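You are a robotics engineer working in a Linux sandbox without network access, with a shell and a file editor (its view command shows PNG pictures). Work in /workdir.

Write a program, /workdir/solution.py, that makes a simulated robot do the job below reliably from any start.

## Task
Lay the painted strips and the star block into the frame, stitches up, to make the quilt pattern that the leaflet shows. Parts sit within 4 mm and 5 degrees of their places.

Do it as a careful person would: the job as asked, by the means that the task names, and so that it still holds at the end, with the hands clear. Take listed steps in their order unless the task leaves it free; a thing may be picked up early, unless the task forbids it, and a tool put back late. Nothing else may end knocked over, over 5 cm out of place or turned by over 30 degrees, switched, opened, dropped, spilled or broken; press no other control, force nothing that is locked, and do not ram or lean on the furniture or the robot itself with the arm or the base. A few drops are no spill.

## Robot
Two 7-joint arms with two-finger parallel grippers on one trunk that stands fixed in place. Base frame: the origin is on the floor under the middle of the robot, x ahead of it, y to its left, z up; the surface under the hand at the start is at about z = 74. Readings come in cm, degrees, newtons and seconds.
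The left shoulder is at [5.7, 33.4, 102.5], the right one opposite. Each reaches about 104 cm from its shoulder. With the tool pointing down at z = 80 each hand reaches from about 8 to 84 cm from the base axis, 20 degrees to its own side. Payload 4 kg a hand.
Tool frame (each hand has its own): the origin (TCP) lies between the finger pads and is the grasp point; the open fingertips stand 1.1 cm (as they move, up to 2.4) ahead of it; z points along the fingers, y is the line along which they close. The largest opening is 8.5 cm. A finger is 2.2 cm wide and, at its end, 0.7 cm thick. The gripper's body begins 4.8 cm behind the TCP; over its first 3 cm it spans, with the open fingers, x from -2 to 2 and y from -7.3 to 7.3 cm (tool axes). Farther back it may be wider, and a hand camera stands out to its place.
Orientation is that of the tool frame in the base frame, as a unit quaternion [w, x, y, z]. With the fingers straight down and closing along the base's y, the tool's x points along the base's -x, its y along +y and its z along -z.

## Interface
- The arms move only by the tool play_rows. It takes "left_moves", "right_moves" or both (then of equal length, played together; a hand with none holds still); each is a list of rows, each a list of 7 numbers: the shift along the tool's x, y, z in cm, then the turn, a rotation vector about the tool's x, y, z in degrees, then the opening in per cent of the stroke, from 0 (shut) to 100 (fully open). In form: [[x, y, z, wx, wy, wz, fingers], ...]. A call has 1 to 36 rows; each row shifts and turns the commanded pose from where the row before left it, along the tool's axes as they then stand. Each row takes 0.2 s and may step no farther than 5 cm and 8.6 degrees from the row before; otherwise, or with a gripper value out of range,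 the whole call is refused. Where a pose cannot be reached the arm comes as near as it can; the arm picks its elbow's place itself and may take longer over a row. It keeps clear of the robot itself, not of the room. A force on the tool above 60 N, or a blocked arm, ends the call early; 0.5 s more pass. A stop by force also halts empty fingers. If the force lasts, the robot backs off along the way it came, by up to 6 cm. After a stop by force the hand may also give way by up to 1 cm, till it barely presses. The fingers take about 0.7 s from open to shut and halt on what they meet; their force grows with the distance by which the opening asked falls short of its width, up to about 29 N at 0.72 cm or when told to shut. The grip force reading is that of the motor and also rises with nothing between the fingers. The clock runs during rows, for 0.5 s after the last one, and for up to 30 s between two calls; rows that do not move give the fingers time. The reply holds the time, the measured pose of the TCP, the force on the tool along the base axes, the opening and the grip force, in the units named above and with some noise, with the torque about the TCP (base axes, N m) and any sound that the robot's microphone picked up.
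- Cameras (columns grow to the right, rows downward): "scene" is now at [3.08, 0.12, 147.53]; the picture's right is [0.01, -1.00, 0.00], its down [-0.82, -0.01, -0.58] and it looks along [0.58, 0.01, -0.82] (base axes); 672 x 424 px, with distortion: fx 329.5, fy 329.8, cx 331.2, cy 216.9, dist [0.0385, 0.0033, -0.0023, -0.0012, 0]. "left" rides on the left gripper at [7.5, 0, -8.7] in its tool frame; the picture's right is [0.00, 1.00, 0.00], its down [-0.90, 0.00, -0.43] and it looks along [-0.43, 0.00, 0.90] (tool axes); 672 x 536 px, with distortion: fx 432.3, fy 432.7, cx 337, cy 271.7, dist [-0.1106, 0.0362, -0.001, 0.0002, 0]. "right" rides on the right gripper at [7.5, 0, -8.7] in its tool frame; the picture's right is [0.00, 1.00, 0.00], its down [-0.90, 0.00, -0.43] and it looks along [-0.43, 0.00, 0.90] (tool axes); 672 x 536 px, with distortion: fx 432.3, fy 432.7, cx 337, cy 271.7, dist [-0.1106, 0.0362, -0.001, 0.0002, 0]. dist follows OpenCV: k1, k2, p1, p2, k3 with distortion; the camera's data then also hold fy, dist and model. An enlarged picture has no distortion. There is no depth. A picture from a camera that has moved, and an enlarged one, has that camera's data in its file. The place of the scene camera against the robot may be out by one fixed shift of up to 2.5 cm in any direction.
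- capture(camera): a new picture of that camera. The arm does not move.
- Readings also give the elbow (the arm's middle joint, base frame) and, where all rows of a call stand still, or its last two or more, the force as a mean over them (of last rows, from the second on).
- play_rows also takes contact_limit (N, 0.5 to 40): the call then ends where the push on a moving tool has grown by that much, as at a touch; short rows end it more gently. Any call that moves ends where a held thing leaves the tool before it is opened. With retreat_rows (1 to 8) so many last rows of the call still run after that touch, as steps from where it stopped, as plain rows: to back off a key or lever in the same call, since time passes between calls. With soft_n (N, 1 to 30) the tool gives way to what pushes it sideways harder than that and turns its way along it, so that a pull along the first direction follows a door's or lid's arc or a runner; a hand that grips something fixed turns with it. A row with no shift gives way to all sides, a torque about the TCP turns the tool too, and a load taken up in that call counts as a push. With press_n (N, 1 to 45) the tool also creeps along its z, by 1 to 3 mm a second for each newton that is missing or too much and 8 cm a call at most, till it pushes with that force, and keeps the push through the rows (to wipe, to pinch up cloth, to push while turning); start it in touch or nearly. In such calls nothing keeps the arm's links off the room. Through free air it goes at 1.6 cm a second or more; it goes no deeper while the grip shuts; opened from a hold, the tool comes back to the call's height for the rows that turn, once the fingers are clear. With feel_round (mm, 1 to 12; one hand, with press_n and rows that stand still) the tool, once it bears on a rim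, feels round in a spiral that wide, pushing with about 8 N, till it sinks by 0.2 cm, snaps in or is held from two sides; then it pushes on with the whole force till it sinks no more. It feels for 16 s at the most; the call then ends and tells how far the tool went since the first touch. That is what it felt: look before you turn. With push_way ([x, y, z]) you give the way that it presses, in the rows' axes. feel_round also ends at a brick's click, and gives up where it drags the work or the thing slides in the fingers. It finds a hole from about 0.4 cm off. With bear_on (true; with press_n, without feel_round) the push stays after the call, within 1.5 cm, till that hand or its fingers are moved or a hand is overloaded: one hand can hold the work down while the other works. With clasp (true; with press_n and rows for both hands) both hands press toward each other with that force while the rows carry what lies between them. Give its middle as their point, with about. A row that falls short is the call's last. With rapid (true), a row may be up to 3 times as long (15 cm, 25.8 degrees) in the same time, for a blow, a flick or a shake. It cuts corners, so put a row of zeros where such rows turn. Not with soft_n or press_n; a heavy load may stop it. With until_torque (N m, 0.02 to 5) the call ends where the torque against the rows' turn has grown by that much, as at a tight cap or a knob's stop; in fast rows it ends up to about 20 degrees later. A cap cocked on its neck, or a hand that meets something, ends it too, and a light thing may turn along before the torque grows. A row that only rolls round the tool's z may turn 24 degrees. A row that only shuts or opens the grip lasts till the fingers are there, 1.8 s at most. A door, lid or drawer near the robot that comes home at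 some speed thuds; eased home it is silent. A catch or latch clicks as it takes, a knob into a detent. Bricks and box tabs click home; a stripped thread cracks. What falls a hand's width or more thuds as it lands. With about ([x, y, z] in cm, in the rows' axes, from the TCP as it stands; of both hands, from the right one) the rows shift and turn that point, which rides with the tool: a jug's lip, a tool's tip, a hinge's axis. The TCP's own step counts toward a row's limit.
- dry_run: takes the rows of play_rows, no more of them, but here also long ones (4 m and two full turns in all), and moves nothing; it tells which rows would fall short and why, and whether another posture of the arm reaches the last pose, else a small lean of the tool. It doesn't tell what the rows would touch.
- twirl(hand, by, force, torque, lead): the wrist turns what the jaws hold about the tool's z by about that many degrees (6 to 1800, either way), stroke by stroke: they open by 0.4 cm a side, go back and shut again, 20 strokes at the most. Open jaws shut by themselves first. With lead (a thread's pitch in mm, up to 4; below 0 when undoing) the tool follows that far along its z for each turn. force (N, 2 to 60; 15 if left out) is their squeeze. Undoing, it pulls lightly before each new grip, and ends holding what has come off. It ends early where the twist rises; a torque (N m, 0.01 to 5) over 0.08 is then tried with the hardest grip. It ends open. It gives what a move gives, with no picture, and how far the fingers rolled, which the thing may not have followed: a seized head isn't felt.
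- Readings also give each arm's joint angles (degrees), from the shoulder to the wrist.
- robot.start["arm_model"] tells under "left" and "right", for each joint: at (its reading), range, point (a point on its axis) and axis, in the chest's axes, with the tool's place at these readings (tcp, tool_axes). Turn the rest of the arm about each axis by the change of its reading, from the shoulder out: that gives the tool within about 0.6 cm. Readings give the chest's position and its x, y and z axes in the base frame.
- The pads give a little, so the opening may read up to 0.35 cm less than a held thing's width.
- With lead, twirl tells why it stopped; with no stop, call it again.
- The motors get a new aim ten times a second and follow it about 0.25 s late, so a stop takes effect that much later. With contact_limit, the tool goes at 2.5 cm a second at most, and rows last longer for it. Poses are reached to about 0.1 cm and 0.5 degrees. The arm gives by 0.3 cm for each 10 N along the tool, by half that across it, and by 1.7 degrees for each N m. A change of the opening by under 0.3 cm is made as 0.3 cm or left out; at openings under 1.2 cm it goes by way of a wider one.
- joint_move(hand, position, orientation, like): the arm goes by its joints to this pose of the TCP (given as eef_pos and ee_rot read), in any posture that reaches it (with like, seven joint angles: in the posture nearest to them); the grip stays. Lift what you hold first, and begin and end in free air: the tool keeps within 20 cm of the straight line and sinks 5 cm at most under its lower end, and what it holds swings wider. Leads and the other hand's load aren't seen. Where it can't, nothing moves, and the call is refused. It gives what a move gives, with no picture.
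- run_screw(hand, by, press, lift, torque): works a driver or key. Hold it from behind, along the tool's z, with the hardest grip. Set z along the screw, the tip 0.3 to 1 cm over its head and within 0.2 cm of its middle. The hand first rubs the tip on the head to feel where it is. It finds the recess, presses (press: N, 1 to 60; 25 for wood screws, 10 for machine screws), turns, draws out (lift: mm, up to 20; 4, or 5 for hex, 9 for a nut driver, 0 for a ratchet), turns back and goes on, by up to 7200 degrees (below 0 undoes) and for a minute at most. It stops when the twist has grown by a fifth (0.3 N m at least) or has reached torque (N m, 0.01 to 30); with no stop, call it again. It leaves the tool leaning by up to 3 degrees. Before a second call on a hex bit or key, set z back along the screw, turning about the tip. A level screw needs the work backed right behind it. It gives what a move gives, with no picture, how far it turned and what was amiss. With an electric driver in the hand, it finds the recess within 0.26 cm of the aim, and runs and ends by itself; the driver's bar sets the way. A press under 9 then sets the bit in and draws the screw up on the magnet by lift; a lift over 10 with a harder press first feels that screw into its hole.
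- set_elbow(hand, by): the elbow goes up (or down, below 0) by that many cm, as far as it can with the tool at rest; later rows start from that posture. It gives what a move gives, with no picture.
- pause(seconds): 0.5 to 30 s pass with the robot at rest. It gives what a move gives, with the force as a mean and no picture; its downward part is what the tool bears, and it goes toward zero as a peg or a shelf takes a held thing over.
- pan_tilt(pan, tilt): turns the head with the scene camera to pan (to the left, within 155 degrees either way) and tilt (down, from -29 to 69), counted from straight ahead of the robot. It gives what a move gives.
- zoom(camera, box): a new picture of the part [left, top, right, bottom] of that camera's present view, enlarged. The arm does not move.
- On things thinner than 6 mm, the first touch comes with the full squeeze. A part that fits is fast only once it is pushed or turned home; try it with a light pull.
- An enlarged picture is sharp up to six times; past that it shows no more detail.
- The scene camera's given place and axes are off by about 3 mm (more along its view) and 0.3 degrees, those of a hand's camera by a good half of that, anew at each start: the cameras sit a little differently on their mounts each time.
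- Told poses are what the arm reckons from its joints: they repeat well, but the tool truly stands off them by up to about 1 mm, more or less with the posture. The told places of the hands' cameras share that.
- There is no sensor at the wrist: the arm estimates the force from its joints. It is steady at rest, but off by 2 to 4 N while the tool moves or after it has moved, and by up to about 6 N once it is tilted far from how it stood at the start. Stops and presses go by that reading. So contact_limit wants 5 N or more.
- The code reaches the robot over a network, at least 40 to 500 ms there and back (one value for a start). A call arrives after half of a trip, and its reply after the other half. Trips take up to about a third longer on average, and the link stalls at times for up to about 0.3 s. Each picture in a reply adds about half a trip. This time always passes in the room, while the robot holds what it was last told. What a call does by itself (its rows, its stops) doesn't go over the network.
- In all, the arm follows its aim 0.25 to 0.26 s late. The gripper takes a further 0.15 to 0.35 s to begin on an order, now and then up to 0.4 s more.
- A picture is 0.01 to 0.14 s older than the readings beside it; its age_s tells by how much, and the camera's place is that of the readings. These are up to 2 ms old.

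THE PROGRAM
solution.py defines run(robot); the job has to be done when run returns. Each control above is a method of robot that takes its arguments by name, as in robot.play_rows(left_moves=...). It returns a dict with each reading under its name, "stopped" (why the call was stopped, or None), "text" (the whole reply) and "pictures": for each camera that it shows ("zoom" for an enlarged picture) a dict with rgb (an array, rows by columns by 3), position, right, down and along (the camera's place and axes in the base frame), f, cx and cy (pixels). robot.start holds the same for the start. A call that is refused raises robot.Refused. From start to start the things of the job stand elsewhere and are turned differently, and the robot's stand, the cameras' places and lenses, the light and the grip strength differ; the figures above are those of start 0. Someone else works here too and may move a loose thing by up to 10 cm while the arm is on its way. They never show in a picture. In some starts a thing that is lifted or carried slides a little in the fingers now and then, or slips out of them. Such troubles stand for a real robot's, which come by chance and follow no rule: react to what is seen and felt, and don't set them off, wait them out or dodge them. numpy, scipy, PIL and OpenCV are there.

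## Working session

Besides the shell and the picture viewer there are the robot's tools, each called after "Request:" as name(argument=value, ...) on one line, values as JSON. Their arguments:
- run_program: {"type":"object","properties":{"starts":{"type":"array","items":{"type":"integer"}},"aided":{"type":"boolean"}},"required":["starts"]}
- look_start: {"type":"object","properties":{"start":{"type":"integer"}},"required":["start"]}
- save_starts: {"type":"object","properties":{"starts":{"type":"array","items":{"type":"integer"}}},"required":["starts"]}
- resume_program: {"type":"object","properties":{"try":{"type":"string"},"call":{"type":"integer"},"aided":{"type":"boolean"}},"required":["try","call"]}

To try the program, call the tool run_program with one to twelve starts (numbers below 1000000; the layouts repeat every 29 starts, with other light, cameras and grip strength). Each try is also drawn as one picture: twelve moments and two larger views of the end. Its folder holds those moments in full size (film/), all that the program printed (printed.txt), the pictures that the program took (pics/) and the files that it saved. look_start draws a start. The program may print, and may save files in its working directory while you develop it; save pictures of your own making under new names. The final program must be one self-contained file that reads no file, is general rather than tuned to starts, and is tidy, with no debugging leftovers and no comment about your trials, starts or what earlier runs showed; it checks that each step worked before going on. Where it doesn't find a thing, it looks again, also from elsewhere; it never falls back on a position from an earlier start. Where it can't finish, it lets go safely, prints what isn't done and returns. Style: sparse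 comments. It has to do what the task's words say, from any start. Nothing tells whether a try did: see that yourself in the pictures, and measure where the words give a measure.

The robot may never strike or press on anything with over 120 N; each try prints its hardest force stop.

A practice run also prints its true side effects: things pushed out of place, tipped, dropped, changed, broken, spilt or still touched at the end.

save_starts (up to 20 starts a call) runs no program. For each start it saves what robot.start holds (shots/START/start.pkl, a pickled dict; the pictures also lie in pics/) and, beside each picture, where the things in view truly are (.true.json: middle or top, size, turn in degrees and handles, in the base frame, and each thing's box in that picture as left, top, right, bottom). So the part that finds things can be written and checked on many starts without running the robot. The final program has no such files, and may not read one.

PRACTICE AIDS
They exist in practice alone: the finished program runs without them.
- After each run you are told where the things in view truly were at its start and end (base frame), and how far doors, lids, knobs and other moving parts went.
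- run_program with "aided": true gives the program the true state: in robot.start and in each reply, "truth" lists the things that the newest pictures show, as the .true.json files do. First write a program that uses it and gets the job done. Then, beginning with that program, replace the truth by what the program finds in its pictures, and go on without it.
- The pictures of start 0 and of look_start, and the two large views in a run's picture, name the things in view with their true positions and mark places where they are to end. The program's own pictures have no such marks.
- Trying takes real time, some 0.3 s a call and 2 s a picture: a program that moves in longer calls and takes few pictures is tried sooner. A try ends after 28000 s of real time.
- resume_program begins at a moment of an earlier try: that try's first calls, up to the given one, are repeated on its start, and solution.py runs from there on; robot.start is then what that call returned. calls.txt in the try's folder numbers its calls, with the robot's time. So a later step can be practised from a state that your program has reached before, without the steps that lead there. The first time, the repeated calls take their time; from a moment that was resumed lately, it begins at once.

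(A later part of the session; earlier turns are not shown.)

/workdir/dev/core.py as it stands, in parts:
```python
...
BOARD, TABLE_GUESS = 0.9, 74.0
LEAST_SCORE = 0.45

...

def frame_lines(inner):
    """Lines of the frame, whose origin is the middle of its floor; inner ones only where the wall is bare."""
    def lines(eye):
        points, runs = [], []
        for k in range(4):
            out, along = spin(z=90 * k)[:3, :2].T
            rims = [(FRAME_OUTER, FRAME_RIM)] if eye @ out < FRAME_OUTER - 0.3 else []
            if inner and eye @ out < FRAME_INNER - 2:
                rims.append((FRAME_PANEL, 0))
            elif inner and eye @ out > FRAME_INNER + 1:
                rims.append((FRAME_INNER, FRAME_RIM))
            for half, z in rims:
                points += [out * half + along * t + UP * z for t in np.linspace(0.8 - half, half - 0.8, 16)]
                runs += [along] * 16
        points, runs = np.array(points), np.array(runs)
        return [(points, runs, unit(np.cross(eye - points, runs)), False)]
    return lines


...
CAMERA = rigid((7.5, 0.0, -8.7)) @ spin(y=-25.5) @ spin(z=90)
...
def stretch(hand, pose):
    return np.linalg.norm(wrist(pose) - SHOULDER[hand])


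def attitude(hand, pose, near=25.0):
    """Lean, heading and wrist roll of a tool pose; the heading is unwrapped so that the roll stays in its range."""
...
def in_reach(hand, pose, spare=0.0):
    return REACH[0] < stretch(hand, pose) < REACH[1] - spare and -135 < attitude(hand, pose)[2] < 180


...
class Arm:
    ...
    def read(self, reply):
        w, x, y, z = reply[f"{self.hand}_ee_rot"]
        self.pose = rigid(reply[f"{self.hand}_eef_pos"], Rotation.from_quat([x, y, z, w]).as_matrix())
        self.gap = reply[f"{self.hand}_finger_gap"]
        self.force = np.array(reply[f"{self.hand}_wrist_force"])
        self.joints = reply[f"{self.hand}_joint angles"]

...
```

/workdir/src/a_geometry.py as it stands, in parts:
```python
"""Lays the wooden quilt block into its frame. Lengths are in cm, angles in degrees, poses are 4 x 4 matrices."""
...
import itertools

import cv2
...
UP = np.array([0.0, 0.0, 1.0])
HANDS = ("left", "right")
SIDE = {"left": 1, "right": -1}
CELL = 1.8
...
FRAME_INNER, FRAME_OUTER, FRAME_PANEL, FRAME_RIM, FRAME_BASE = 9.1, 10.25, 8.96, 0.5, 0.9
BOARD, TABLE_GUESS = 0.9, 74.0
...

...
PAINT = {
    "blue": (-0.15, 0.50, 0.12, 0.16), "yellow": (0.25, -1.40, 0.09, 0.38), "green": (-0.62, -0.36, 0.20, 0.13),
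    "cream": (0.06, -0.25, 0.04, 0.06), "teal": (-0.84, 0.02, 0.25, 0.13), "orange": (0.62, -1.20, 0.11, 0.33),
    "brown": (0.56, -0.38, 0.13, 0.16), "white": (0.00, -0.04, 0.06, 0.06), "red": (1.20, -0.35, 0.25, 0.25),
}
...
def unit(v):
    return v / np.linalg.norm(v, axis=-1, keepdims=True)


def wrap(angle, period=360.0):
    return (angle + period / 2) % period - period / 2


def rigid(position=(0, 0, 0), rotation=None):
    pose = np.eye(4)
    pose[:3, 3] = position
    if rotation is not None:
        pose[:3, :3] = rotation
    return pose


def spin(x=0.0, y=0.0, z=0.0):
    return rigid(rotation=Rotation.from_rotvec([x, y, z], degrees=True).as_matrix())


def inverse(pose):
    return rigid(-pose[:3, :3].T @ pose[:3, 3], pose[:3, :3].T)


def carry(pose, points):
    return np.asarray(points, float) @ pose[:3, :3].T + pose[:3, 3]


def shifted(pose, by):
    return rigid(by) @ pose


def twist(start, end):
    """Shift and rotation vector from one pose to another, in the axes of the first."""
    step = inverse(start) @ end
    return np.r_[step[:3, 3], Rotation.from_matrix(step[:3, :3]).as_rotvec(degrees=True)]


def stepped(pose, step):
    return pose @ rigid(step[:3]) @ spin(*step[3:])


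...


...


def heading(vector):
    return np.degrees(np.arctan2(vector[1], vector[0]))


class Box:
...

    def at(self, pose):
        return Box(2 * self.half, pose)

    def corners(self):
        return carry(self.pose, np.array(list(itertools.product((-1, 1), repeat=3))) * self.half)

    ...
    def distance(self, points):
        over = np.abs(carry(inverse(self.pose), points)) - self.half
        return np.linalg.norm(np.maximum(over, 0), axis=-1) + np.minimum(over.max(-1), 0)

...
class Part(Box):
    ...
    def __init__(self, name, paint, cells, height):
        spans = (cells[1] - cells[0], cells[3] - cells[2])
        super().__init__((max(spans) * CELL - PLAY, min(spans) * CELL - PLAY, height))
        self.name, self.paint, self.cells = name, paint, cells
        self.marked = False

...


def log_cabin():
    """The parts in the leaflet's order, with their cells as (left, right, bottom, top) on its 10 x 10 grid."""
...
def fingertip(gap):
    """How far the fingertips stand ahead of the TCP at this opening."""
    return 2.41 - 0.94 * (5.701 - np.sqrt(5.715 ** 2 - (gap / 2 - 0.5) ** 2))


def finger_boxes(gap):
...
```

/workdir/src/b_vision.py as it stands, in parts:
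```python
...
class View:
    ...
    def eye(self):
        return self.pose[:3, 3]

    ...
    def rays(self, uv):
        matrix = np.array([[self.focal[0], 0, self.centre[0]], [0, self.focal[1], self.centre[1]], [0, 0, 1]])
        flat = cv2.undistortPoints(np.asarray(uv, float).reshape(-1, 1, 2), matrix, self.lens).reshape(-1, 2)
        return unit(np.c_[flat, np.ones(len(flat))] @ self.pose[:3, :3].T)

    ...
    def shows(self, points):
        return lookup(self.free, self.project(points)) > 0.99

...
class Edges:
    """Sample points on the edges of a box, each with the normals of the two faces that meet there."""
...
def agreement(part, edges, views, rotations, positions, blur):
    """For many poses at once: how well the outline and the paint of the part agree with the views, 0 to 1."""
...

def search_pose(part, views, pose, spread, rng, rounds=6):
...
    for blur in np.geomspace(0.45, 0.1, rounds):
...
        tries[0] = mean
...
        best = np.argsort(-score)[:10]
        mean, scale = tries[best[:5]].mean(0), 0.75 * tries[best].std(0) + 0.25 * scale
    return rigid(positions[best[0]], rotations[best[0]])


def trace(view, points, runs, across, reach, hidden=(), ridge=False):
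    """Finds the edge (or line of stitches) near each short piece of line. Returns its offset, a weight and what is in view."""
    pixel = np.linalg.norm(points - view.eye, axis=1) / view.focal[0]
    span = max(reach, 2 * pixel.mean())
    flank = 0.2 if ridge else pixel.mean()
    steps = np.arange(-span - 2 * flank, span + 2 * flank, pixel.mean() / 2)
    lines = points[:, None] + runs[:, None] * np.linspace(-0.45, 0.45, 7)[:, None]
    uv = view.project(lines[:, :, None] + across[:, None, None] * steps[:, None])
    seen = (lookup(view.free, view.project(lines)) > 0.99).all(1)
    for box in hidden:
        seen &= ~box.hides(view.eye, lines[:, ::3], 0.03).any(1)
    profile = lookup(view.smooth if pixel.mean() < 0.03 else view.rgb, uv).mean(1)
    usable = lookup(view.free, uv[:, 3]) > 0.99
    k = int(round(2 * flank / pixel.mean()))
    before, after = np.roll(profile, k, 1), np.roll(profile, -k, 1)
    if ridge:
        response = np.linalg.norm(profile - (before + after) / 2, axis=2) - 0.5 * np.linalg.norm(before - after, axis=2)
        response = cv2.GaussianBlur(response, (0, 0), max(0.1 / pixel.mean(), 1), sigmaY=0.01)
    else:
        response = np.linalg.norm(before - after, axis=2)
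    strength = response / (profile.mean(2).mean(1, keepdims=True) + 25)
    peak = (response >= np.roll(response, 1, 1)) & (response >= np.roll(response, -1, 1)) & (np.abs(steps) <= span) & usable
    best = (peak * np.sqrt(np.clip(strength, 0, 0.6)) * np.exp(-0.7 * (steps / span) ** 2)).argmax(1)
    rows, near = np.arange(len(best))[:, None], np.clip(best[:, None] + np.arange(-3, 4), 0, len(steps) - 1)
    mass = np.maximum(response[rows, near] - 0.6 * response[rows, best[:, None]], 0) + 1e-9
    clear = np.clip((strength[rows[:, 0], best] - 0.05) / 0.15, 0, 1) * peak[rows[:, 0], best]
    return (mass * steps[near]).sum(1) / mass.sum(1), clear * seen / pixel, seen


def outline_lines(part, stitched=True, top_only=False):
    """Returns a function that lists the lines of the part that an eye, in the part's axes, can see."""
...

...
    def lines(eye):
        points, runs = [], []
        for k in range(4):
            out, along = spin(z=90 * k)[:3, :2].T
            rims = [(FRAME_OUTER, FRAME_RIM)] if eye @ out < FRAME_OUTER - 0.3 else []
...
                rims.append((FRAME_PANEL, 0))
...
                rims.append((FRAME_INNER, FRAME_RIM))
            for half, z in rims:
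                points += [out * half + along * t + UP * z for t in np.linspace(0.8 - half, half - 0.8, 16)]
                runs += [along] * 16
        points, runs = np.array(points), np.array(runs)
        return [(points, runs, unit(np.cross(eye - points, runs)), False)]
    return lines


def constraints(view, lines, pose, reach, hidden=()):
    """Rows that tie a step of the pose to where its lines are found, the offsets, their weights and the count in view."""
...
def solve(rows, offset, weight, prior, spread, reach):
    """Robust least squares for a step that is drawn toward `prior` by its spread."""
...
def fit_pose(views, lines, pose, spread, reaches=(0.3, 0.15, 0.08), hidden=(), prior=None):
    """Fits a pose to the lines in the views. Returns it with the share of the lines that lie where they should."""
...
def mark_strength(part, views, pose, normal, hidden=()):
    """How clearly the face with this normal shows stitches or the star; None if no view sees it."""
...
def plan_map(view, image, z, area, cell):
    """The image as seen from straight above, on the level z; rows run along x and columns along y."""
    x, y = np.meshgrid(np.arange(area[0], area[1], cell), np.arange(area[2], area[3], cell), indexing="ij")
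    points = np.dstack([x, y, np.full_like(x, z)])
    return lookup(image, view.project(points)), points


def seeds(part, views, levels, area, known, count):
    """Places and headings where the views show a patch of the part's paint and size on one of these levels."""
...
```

View /tmp/a.png

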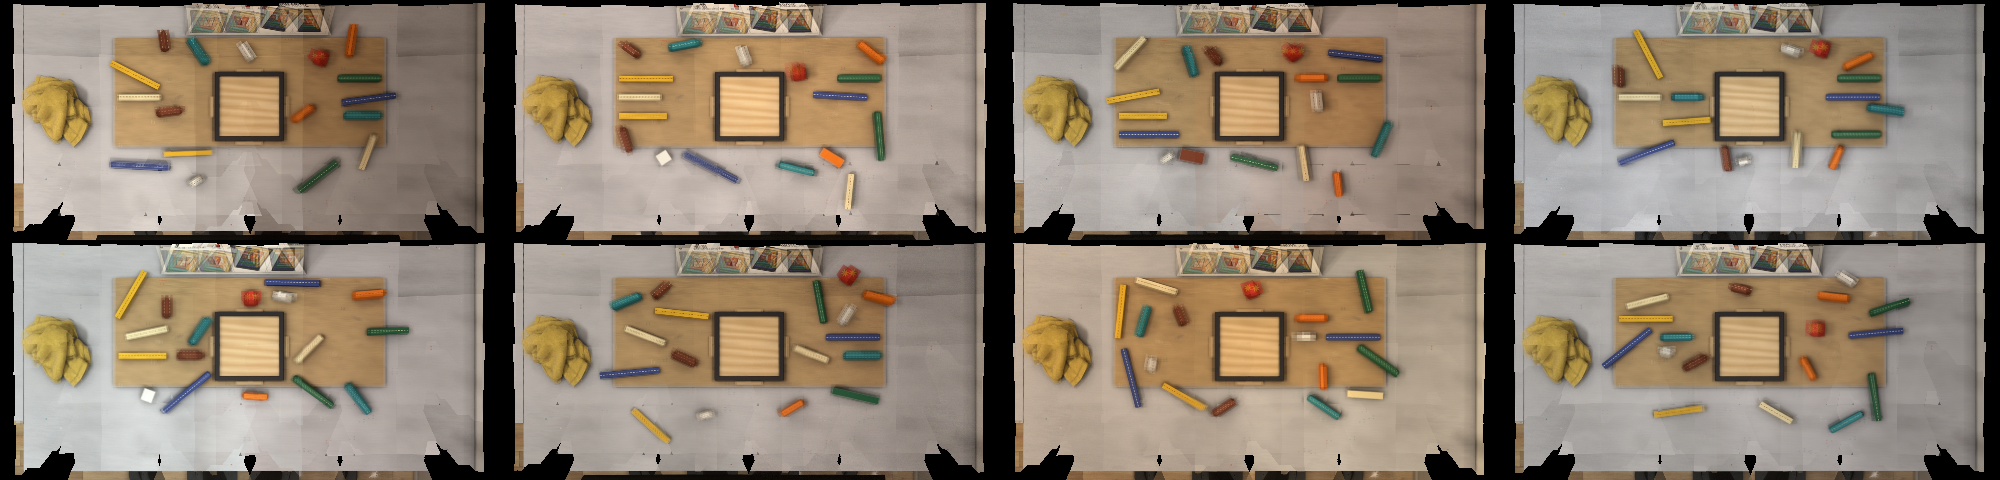

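```bash
cd /workdir; python3 - <<'E'
p='src/a_geometry.py'
s=open(p).read()
s=s.replace('import itertools\n','import functools\nimport itertools\n')
s=s.replace('''def heading(vector):''','''def as_step_of(mover, pose):
    """The matrix that turns a small step of `mover` into the step of a pose that rides on it."""
    ride = inverse(mover) @ pose
    return np.array([twist(ride, stepped(np.eye(4), step) @ ride) for step in np.eye(6) * 0.01]).T / 0.01


def levelled(pose):
    """The pose with its most upright axis made plumb."""
    axis = pose[:3, np.abs(pose[2, :3]).argmax()]
    turn = Rotation.align_vectors([UP], [axis * np.sign(axis[2])])[0]
    return rigid(pose[:3, 3], turn.as_matrix() @ pose[:3, :3])


def heading(vector):''')
s=s.replace('''        self.marked = False

    def at(self, pose):
        return Box(2 * self.half, pose)
''','''        self.marked = False

    def face_up(self):
        return self.pose[2, 2] > 0.7
''')
s=s.replace('''    def corners(self):''','''    def at(self, pose):
        return Box(2 * self.half, pose)

    def corners(self):''')
open(p,'w').write(s)

p='src/b_vision.py'
s=open(p).read()
a=s.index('def search_pose('); b=s.index('def trace(')
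s=s[:a]+'''def search_pose(part, views, pose, spread, rng, rounds=6):
    """Random search round a pose; the spread is that of a step in the part's axes."""
    edges, first = Edges(part.half, 1.5, 6), np.array(spread, float) + 1e-6
    mean, scale = np.zeros(6), first
    for blur in np.geomspace(0.45, 0.1, rounds):
        tries = mean + rng.standard_normal((110, 6)) * scale
        tries[0] = mean
        rotations = pose[:3, :3] @ Rotation.from_rotvec(tries[:, 3:], degrees=True).as_matrix()
        positions = carry(pose, tries[:, :3])
        score = agreement(part, edges, views, rotations, positions, blur) - 0.002 * ((tries / first) ** 2).sum(1)
        best = np.argsort(-score)[:10]
        mean, scale = tries[best[:5]].mean(0), 0.75 * tries[best].std(0) + 0.25 * scale
    return rigid(positions[best[0]], rotations[best[0]])


'''+s[b:]
s=s.replace('''def frame_lines(inner):
    """Lines of the frame, whose origin is the middle of its floor; inner ones only where the wall is bare."""''','''def frame_lines(bare=range(4)):
    """Lines of the frame, whose origin is the middle of its floor; inner ones only on the bare sides."""''')
s=s.replace("            if inner and eye @ out < FRAME_INNER - 2:","            if k in bare and eye @ out < FRAME_INNER - 2:").replace("            elif inner and eye @ out > FRAME_INNER + 1:","            elif k in bare and eye @ out > FRAME_INNER + 1:")
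open(p,'w').write(s)
E
cat > src/c_locate.py <<'E'


def lying(part, pose, level):
    """The pose raised or lowered till the part's lowest corner is on this level."""
    return shifted(pose, UP * (level - part.at(pose).corners()[:, 2].min()))


def spread_of(pose, sideways, up, yaw, tilt):
    """The spread of a step in the part's own axes, from one given for the room's."""
    upright = np.arange(3) == np.abs(pose[2, :3]).argmax()
    return np.r_[np.where(upright, up, sideways), np.where(upright, yaw, tilt)]


def likeness(part, views, pose):
    return agreement(part, Edges(part.half, 0.8, 12), views, pose[None, :3, :3], pose[None, :3, 3], 0.1)[0]


def judge(part, views, pose, hidden=()):
    """Polishes a pose and turns its z toward the mark. Returns (score, pose, whether the mark was seen)."""
    pose, support = fit_pose(views, outline_lines(part, stitched=False), pose, spread_of(pose, 0.5, 0.25, 5, 3), hidden=hidden)
    marks = [mark_strength(part, views, pose, sign * UP, hidden) for sign in (1, -1)]
    front, back = (0.2 if mark is None else mark for mark in marks)
    if back > front or (back == front and pose[2, 2] < 0):
        pose = pose @ spin(x=180)
    return 0.6 * likeness(part, views, pose) + 0.4 * support + 0.15 * (max(front, back) - 0.5), pose, max(front, back) > 0.4


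def identify(part, views, seed, levels, rng, hidden=()):
    """The best of the ways in which the part can lie near the seed: on the first level, or propped on things."""
    shapes = [np.eye(4), spin(x=90)]
    if part.half[0] < 3:
        shapes += [spin(y=90), spin(z=90) @ spin(x=90)]
    results, yaw = [], np.clip(40 / part.half[0], 6, 25)
    for shape, level in itertools.product(shapes, levels):
        pose = lying(part, seed @ shape, level)
        if level == levels[0]:
            spread = spread_of(pose, 0.7, 0.3, yaw, 4) * (1, 1, 1, 0, 1, 1)
            results.append(judge(part, views, search_pose(part, views, pose, spread, rng), hidden))
        else:
            results.append(judge(part, views, search_pose(part, views, pose, spread_of(pose, 0.8, 0.7, yaw, 12), rng, 10), hidden))
    return max(results, key=lambda result: result[0])


def find_frame(view, z, area):
    """Where the view shows a dark square ring round a light floor, or None."""
    cell = 0.3
    dark, points = plan_map(view, (view.tint[..., 2] < -0.8) * view.free, z + FRAME_RIM, area, cell)
    x, y = np.mgrid[-52:53, -52:53] * cell
    found = []
    for yaw in range(-45, 45, 3):
        c, s = np.cos(np.radians(yaw)), np.sin(np.radians(yaw))
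        out = np.maximum(np.abs(x * c + y * s), np.abs(y * c - x * s))
        ring, inside = (out > FRAME_INNER) & (out < FRAME_OUTER), (out > FRAME_INNER - 3) & (out < FRAME_INNER - 1)
        score = cv2.filter2D(dark, -1, (ring / ring.sum() - inside / inside.sum()).astype(np.float32))
        spot = np.unravel_index(score.argmax(), score.shape)
        found.append((score[spot], rigid(points[spot] - UP * FRAME_RIM) @ spin(z=yaw)))
    score, pose = max(found, key=lambda result: result[0])
    return pose if score > 0.4 else None


def calibrate(views, frame, floor):
    """Fits the frame and the camera's mount to views from several sides, given the level of the frame's floor."""
    mount = np.eye(4)
    for reach in (0.8, 0.5, 0.3, 0.15, 0.08, 0.08):
        blocks = []
        for view in views:
            rows, offset, weight, _ = constraints(view, frame_lines(), frame, reach)
            blocks.append(np.c_[rows, -rows @ as_step_of(view.pose, frame), offset, 0.25 * weight])
        block = np.vstack(blocks)
        level = rigid((*frame[:2, 3], floor)) @ spin(z=heading(frame[:3, 0]))
        step = solve(block[:, :12], block[:, 12], block[:, 13], np.r_[twist(frame, level), twist(mount, np.eye(4))],
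                     (2, 2, 0.005, 0.02, 0.02, 5, 0.2, 0.2, 0.2, 0.12, 0.12, 0.12), reach)
        frame, mount = stepped(frame, step[:6]), stepped(mount, step[6:])
        for view in views:
            view.pose = view.told @ mount
    return frame, mount


def coloured_area(views, frame, cell):
    """A map of where the surface round the frame is coloured rather than grey, with the point of each cell."""
    total, (x, y, z) = 0, frame[:3, 3]
    for view in views:
        coloured = (np.linalg.norm(view.tint[..., :2], axis=2) > 0.19) * view.free
        layers, points = plan_map(view, np.dstack([coloured, view.free]), z - FRAME_BASE, (x - 35, x + 35, y - 70, y + 70), cell)
        total = total + layers
    return total[..., 0] / (total[..., 1] + 1e-3) > 0.5, points


def find_board(views, frame):
    """The board: the wooden rectangle round the frame."""
    wood, points = coloured_area(views, frame, 0.25)
    local = carry(inverse(frame), points)[..., :2]
    bounds = np.array([[-FRAME_OUTER, FRAME_OUTER]] * 2)
    for axis, end in itertools.product((0, 1, 0), (0, 1)):
        across, outward = local[..., 1 - axis], local[..., axis] * (2 * end - 1)
        band = (across > bounds[1 - axis, 0]) & (across < bounds[1 - axis, 1]) & (outward > FRAME_OUTER)
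        order = np.argsort(outward[band])
        bounds[axis, end] = outward[band][order][np.cumsum(wood[band][order] - 0.7).argmax()] * (2 * end - 1)
    return Box((*np.diff(bounds)[:, 0], BOARD), frame @ rigid((*bounds.mean(1), -FRAME_BASE - BOARD / 2)))


def find_clutter(views, frame, board):
    """Boxes for bulky things beside the board."""
    coloured, points = coloured_area(views, frame, 0.5)
    disc = cv2.getStructuringElement(cv2.MORPH_ELLIPSE, (19, 19))
    bulky = cv2.morphologyEx((coloured & (board.distance(points) > 2)).astype(np.uint8), cv2.MORPH_OPEN, disc)
    count, labels = cv2.connectedComponents(bulky)
    blobs = [points[labels == k] for k in range(1, count)]
    return [Box(np.ptp(blob, axis=0) + UP * 12, rigid((blob.min(0) + blob.max(0)) / 2)) for blob in blobs]


def matched_points(views):
    """Points in the room, from features that two views share."""
    sift, features, found = cv2.SIFT_create(900), [], [np.zeros((0, 3))]
    for view in views:
        keys, words = sift.detectAndCompute(view.rgb.mean(2).astype(np.uint8), view.free.astype(np.uint8))
        if len(keys) > 2:
            features.append((view.eye, view.rays([key.pt for key in keys]), words))
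    for (eye_a, rays_a, words_a), (eye_b, rays_b, words_b) in itertools.combinations(features, 2):
        matches = cv2.BFMatcher().knnMatch(words_a, words_b, 2)
        pairs = np.array([(m.queryIdx, m.trainIdx) for m, n in matches if m.distance < 0.8 * n.distance], int).reshape(-1, 2)
        a, b = rays_a[pairs[:, 0]], rays_b[pairs[:, 1]]
        normal = np.cross(a, b)
        square = (normal ** 2).sum(1) + 1e-9
        range_a, range_b = ((np.cross(eye_b - eye_a, ray) * normal).sum(1) / square for ray in (b, a))
        on_a, on_b = eye_a + a * range_a[:, None], eye_b + b * range_b[:, None]
        good = (square > 0.03) & (range_a > 5) & (range_b > 5) & (np.linalg.norm(on_a - on_b, axis=1) < 0.3)
        found.append((on_a + on_b)[good] / 2)
    return np.vstack(found)


def find_leaflet(views, board, rng):
    """A list with a box for the upright printed sheet and what lies behind it; empty if none is seen."""
    points = matched_points(views)
    points = points[(points[:, 2] > board.pose[2, 3] + 1) & (board.distance(points) < 45)]
    best = points[:0]
    for _ in range(600 * (len(points) > 20)):
        a, b, c = points[rng.choice(len(points), 3, replace=False)]
        normal = unit(np.cross(b - a, c - a) + 1e-9)
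        near = points[np.abs((points - a) @ normal) < 0.35]
        if abs(normal[2]) < 0.7 and len(near) > len(best):
            best = near
    if len(best) < 20:
        return []
    middle = best.mean(0)
    normal = np.linalg.svd(best - middle, full_matrices=False)[2][2]
    normal *= np.sign(normal @ (middle - board.pose[:3, 3]))
    side = unit(np.cross(UP, normal))
    face = rigid(middle, np.stack([normal, side, np.cross(normal, side)], 1))
    local = carry(inverse(face), best)
    across = local[(np.linalg.norm(local[:, None] - local, axis=2) < 4).sum(1) > 2, 1]
    foot = (board.pose[2, 3] - middle[2]) / face[2, 2]
    low, high = np.array([0, across.min() - 2, foot]), np.array([12, across.max() + 2, foot + 45])
    return [Box(high - low, face @ rigid((low + high) / 2))]


def best_views(views, box, count):
    """A few views that show the box well, from different sides."""
    middle, chosen = box.pose[:3, 3], []
    worth = np.array([view.shows(box.skin(1.0)).mean() ** 2 / np.linalg.norm(view.eye - middle) for view in views])
    sights = unit(np.array([view.eye for view in views]) - middle)
    least = 0.1 * worth.max()
    while len(chosen) < count and worth.max() > least:
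        chosen.append(views[worth.argmax()])
        worth = worth * np.minimum(np.linalg.norm(sights - sights[worth.argmax()], axis=1) / 0.6, 1)
    return chosen
E
cat > src/e_bench.py <<'E'


class Bench:
    """What is known of the work place. The leaflet's top is the frame's far side."""

    def __init__(self, frame, board, standing, rng):
        self.frame, self.board, self.standing, self.rng = frame, board, standing, rng
        self.floor, self.table = frame[2, 3], board.pose[2, 3] - BOARD / 2
        self.parts, self.laid = log_cabin(), []

    def level(self, point):
        """The height of the bare surface under a point."""
        if np.abs(carry(inverse(self.frame), point)[:2]).max() < FRAME_OUTER:
            return self.floor
        return self.table + BOARD * (np.abs(carry(inverse(self.board.pose), point)[:2]) < self.board.half[:2]).all()

    def others(self, *parts):
        return [part for part in self.parts if part not in parts and part.pose is not None]

    def loose(self):
        return [part for part in self.parts if part not in self.laid]

    def rim(self):
        bar = rigid(((FRAME_OUTER + FRAME_INNER) / 2, 0, (FRAME_RIM - FRAME_BASE) / 2))
        size = (FRAME_OUTER - FRAME_INNER, 2 * FRAME_OUTER, FRAME_RIM + FRAME_BASE)
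        return [Box(size, self.frame @ spin(z=90 * k) @ bar) for k in range(4)]

    def fixtures(self):
        cleats = [Box((2 * FRAME_OUTER + 2.8, 8.4, FRAME_BASE), self.frame @ spin(z=yaw) @ rigid(-UP * FRAME_BASE / 2)) for yaw in (0, 90)]
        base = Box((2 * FRAME_INNER, 2 * FRAME_INNER, FRAME_BASE), self.frame @ rigid(-UP * FRAME_BASE / 2))
        return [Box((400, 400, 40), rigid(UP * (self.table - 20))), self.board, base, *cleats, *self.rim(), *self.standing]

    def obstacles(self, *without):
        return self.fixtures() + self.others(*without)

    def place_of(self, part):
        left, right, bottom, top = part.cells
        middle = (CELL * ((bottom + top) / 2 - 5), CELL * (5 - (left + right) / 2), part.half[2])
        return self.frame @ rigid(middle) @ spin(z=90 * (right - left > top - bottom))

    def slot(self, part):
        """The pose for the part amid its neighbours as they lie, and the shift that then closes it up to them."""
        place, shift, push = self.place_of(part), np.zeros(3), np.zeros(3)
        walls = self.rim() + [other for other in self.laid if other is not part]
        points = carry(inverse(place), np.vstack([box.skin(0.6) for box in walls]))
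        for axis in (0, 1):
            beside = points[np.abs(points[:, 1 - axis]) < part.half[1 - axis] - 0.5, axis]
            low, high = beside[beside < 0].max() + part.half[axis], beside[beside > 0].min() - part.half[axis]
            if high - low < 1.0:
                shift[axis] = (low + high) / 2
            else:
                wall, way = (low, -1) if -low < high else (high, 1)
                shift[axis] = wall - way * SIDE_GAP
                push[axis] = way * min(way * wall + 0.04, 0.2) - shift[axis]
        return place @ rigid(shift), place[:3, :3] @ push

    def misfit(self, part, pose):
        """How far the part is off its place: (sideways, up, turned)."""
        place = self.place_of(part)
        turned = wrap(heading(pose[:3, 0]) - heading(place[:3, 0]), 90 if part.half[0] == part.half[1] else 180)
        top = carry(pose, np.array(list(itertools.product((-1, 1), (-1, 1), (1,)))) * part.half)[:, 2]
        return np.linalg.norm(pose[:2, 3] - place[:2, 3]), np.abs(top - self.floor - 2 * part.half[2]).max(), abs(turned)

    def settle(self, part):
        """Puts a measured pose right down on the surface, where it nearly rests on it."""
        corners = part.corners()
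        low = corners[np.argsort(corners[:, 2])[:4]]
        if np.abs(low[:, 2] - self.level(part.pose[:3, 3])).max() < 0.28:
            part.pose = lying(part, levelled(part.pose), self.level(part.pose[:3, 3]))
        elif abs(low[0, 2] - self.level(low[0])) < 0.3:
            part.pose = lying(part, part.pose, self.level(low[0]))

    def near(self, part, pose):
        return [other for other in self.others(part) if other.distance(part.at(pose).skin(2.0)).min() < 4]

    def search(self, parts, views, area, propped=False):
        """Looks for parts of one paint in an area, and sets their poses; None for those that it doesn't find."""
        for part in parts:
            part.pose = None
        alike, found = [other for other in self.others() if other.paint == parts[0].paint], []
        height = 2 * parts[0].half[2]
        levels = self.table + np.array([1.7, height, height + BOARD] + [height + 2.5, height + 4] * propped)
        for seed in seeds(parts[-1], views, levels, area, alike + self.standing, len(parts) + 3):
            shown, hidden = best_views(views, parts[0].at(seed), 4), self.near(parts[0], seed)
            rests = [self.level(seed[:3, 3])]
            if propped:
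                rests += [rests[0] + rise for rise in (0.6, 1.8, 3.0)]
            if shown:
                found.append([identify(part, shown, seed, rests, self.rng, hidden) for part in parts])
        best = missing = [(LEAST_SCORE, None, False)] * len(parts)
        for choice in itertools.permutations(found + [missing] * len(parts), len(parts)):
            results = [row[k] for k, row in enumerate(choice)]
            boxes = [part.at(pose) for part, (_, pose, _) in zip(parts, results) if pose is not None]
            pairs = list(itertools.combinations(boxes, 2)) + list(itertools.product(boxes, self.others()))
            if sum(r[0] for r in results) > sum(r[0] for r in best) and all(a.distance(b.skin(1.0)).min() > -0.5 for a, b in pairs):
                best = results
        for part, (_, pose, marked) in zip(parts, best):
            part.pose, part.marked = pose, marked
            if pose is not None:
                self.settle(part)

    def search_all(self, views):
        x, y = self.frame[:2, 3]
        area = (x - 40, x + 32, y - 60, y + 60)
        for part in self.loose():
            part.pose = None
        for paint in PAINT:
            parts = [part for part in self.loose() if part.paint == paint]
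            for propped in (False, True):
                if any(part.pose is None for part in parts):
                    self.search(parts, views, area, propped)
            for view in views:
                view.paints.clear()

    def read_frame(self, views, hidden=()):
        """Fits the frame with all that lies in it, each part with a little freedom of its own."""
        sides = {heading(carry(inverse(self.frame), part.pose[:3, 3])) for part in self.laid if part in self.parts[:4]}
        bare = [k for k in range(4) if all(abs(wrap(side - 90 * k)) > 45 for side in sides)]
        count, total = 6 + 3 * len(self.laid), np.zeros(6 + 3 * len(self.laid))
        spread = np.r_[0.3, 0.3, 0.01, 0.02, 0.02, 1.0, np.tile([0.03, 0.03, 0.15], len(self.laid))]
        for reach in (0.35, 0.18, 0.1):
            blocks = []
            for view in views:
                rows, offset, weight, _ = constraints(view, frame_lines(bare), self.frame, reach, [*self.others(), *hidden])
                blocks.append(np.c_[rows, np.zeros((len(rows), count - 6)), offset, 0.5 * weight])
                for k, part in enumerate(self.laid):
                    rows, offset, weight, _ = constraints(view, outline_lines(part, top_only=True), part.pose, reach,
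                                                          [*self.near(part, part.pose), *hidden])
                    own = np.zeros((len(rows), count - 6))
                    own[:, 3 * k:3 * k + 3] = rows[:, [0, 1, 5]]
                    blocks.append(np.c_[rows @ as_step_of(self.frame, part.pose), own, offset, 0.5 * weight])
            block = np.vstack(blocks)
            step = solve(block[:, :count], block[:, count], block[:, count + 1], -total, spread, reach)
            total += step
            moved = self.frame @ rigid((*step[:2], 0)) @ spin(z=step[5])
            for part, (x, y, yaw) in zip(self.laid, step[6:].reshape(-1, 3)):
                part.pose = moved @ inverse(self.frame) @ part.pose @ rigid((x, y, 0)) @ spin(z=yaw)
            self.frame = moved
E
cat > src/f_plan.py <<'E'


BODY = [Box((7.8, 12.8, 6.0), rigid((0, 0, -10.8))), Box((9.4, 9.4, 20.0), rigid((0, 0, -23.0))),
        Box((7.0, 9.5, 5.5), rigid((6.8, 0, -10.4)))]


@functools.lru_cache(None)
def tool_points(gap):
    fingers = [box.skin(0.55 if box.half[0] < 1.2 else 1.3) for box in finger_boxes(gap)]
    return np.vstack(fingers + [box.skin(2.4) for box in BODY])


def clearance(poses, points, boxes, cap=2.0):
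    """The least distance, up to the cap, between the boxes and the points as they ride on these poses."""
    cloud = np.vstack([carry(pose, points) for pose in poses])
    for box in boxes:
        corners = box.corners()
        near = cloud[cloud[:, 2] < corners[:, 2].max() + cap]
        near = near[((near > corners.min(0) - cap) & (near < corners.max(0) + cap)).all(1)]
        if len(near):
            cap = min(cap, box.distance(near).min())
        if cap < 0:
            break
    return cap


def backed(pose, by):
    return pose @ rigid((0, 0, -by))


def lean_of(pose):
    return np.degrees(np.arccos(np.clip(-pose[2, 2], -1, 1)))


class Grasp:
    """A way to hold a part: `tool` is the tool's pose in the part's axes."""

    def __init__(self, part, down, across, offset, pitch, depth, roll=0.0):
        self.width = 2 * abs(across @ part.half)
        axes = rigid(rotation=np.stack([np.cross(across, down), across, down], 1))
        tip = rigid((offset, 0, depth - abs(down @ part.half))) @ spin(y=pitch)
        self.tool = backed(axes @ tip, fingertip(self.width))
        self.swing = spin(x=roll)
        self.opening = self.width + 0.9 + 2.5 * abs(np.sin(np.radians(roll)))
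        self.cost = 0.25 * abs(offset) + 0.1 * abs(pitch) + 0.25 * abs(roll)

    def on(self, pose):
        tip = rigid((0, 0, fingertip(self.width)))
        return pose @ self.tool @ tip @ self.swing @ inverse(tip)


def sides_of(part):
    """The part's axis that points down now, and those across which the fingers can close."""
    axis = np.abs(part.pose[2, :3]).argmax()
    across = [sign * np.eye(3)[k] for k in range(3) for sign in (1, -1) if k != axis and part.half[k] < 3.7]
    return -np.sign(part.pose[2, axis]) * np.eye(3)[axis], across


def offsets_along(half):
    most = max(half - 1.5, 0)
    return np.linspace(-most, most, 2 * int(np.ceil(most / 1.2)) + 1)


def laying_grasps(part):
    """Shallow grasps from the stitched face that leave the nearer end in the camera's view."""
    down, sides = sides_of(part)
    for across, pitch in itertools.product(sides, (0, -5, 5, -10, 10, -15, 15, -20, 20)):
        if np.isclose(abs(across @ part.half), part.half[1]):
            for offset in offsets_along(part.half[0]):
                grasp = Grasp(part, down, across, offset, pitch, GRIP_DEPTH - 0.35 * abs(np.sin(np.radians(pitch))))
                ends = carry(inverse(grasp.tool @ CAMERA), part.corners())
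                if (ends[:, 1] / ends[:, 2]).min() > -0.5:
                    yield grasp


def deep_grasps(part, pitches, rolls=(0,), offsets=None):
    down, sides = sides_of(part)
    for across, pitch, roll in itertools.product(sides, pitches, rolls):
        slant = 1.1 * abs(np.sin(np.radians(pitch))) + 1.7 * abs(np.sin(np.radians(roll)))
        depth = min(1.5, 2 * abs(down @ part.half) - 0.35) - slant
        for offset in offsets or offsets_along(abs(np.cross(across, down) @ part.half)):
            if depth > 0.25:
                yield Grasp(part, down, across, offset, pitch, depth, roll)


def turned_alike(part, pose):
    """The poses that look the same as this one."""
    return [pose @ spin(z=yaw) for yaw in range(0, 360, 90 if part.half[0] == part.half[1] else 180)]


def seated(bench, part, hold, pose, width):
    """The tool pose that holds the part at this pose, raised till the fingers clear the neighbours."""
    tool, walls = pose @ inverse(hold), bench.rim() + [other for other in bench.laid if other is not part]
    for rise in np.arange(0.03, 0.75, 0.04):
        if clearance([shifted(tool, UP * rise)], tool_points(round(width + 0.5, 1)), walls, 0.2) > 0.1:
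            return shifted(tool, UP * rise), rise
    return None, None


def laying_pose(bench, hand, part, hold, width, slot):
    """Of the ways round in which a held part fits its slot, the one that the hand does best; with its cost."""
    options = []
    for pose in turned_alike(part, slot):
        tool = pose @ inverse(hold)
        if in_reach(hand, tool) and in_reach(hand, shifted(tool, UP * (2 * part.half[2] + 0.5))):
            cost = 0.5 * max(stretch(hand, tool) - 69, 0) + 0.03 * max(abs(attitude(hand, tool)[2] - 20) - 120, 0)
            options.append((cost, pose))
    for cost, pose in sorted(options, key=lambda option: option[0]):
        tool, rise = seated(bench, part, hold, pose, width)
        if tool is not None and clearance([tool], tool_points(round(width, 1)), bench.standing + bench.loose_but(part), 0.3) > 0.2:
            return cost + 2 * rise, pose
    return None, None


def taking_cost(bench, hand, part, grasp, ignore=()):
    """What speaks against taking the part so; None if it can't be done."""
    tool = grasp.on(part.pose)
    if lean_of(tool) > 50 or not (in_reach(hand, tool) and in_reach(hand, backed(tool, APPROACH), -0.4)):
        return None
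    poses, points = [backed(tool, by) for by in (0, 1.5, APPROACH)], tool_points(round(grasp.opening, 1))
    room = clearance(poses, points, bench.others(part, *ignore) + bench.standing, 0.7)
    if room < 0.08 or clearance(poses[:1], points, bench.fixtures(), 0.2) < 0.08:
        return None
    across = max(-SIDE[hand] * tool[1, 3], 0)
    return grasp.cost + 6 * (0.7 - room) + 0.3 * max(stretch(hand, tool) - 69, 0) + 0.08 * across + 0.03 * lean_of(tool)


def ranked(bench, part, grasps, ignore=()):
    """The hands and grasps that can take the part, the best first."""
    options = [(taking_cost(bench, hand, part, grasp, ignore), hand, grasp) for grasp in grasps for hand in HANDS]
    return sorted((option for option in options if option[0] is not None), key=lambda option: option[0])


def plan_laying(bench, part):
    """The best hand and grasp that take the part straight to its place, or None."""
    best, least, (slot, _) = None, np.inf, bench.slot(part)
    for cost, hand, grasp in ranked(bench, part, laying_grasps(part)):
        if cost >= least:
            break
        more, _ = laying_pose(bench, hand, part, inverse(grasp.tool), grasp.width, slot)
        if more is not None and cost + more < least:
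            best, least = (hand, grasp), cost + more
    return best


def resting_pose(bench, hand, part, hold, width, now):
    """A tool pose that sets the held part down in the open, with its stitches up if the hand can lean so far; or None."""
    edge = bench.board.corners()[:, 0].min()
    spots = itertools.product(edge + np.array([-4, -8, -12, -16, 4, 9]), bench.frame[1, 3] + np.arange(-32, 33, 4))
    spots = sorted(spots, key=lambda spot: np.hypot(spot[0] - 42, 0.5 * (spot[1] - 12 * SIDE[hand])) + bench.rng.uniform(0, 4))
    upward = UP if hold[2, 2] < -0.5 else -np.eye(3)[np.abs(hold[2, :3]).argmax()] * np.sign(hold[2, np.abs(hold[2, :3]).argmax()])
    flat = rigid(rotation=Rotation.align_vectors([UP], [upward])[0].as_matrix())
    yaws = sorted(range(0, 360, 30), key=lambda yaw: np.linalg.norm(twist(now, spin(z=yaw) @ flat @ inverse(hold))[3:]))
    around, skin = bench.others(part) + bench.rim() + bench.standing, part.at(np.eye(4)).skin(0.9)
    for room, (x, y), yaw in itertools.product((3.5, 2.0), spots, yaws):
        pose = rigid((x, y, 0)) @ spin(z=yaw) @ flat
        pose = lying(part, pose, bench.level(pose[:3, 3] + UP * bench.table))
        tool = pose @ inverse(hold)
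        if not in_reach(hand, tool, 3) or clearance([pose], skin, around, room) < room:
            continue
        even = {bench.level(corner) for corner in Box(2 * part.half + 3, pose).corners()}
        if len(even) == 1 and clearance([tool, backed(tool, 4)], tool_points(round(width + 0.9, 1)), bench.obstacles(part), 0.3) > 0.15:
            return tool
    return None
E
python3 - <<'E'
p='/workdir/src/e_bench.py'
s=open(p).read()
s=s.replace('''    def rim(self):''','''    def loose_but(self, part):
        return [other for other in self.others(part) if other not in self.laid]

    def rim(self):''')
open(p,'w').write(s)
p='/workdir/src/a_geometry.py'
s=open(p).read()
s=s.replace('LEAST_SCORE = 0.45','LEAST_SCORE = 0.55\nGRIP_DEPTH, SIDE_GAP, APPROACH = 0.72, 0.16, 4.0')
open(p,'w').write(s)
E
```

```text
(no output)
```

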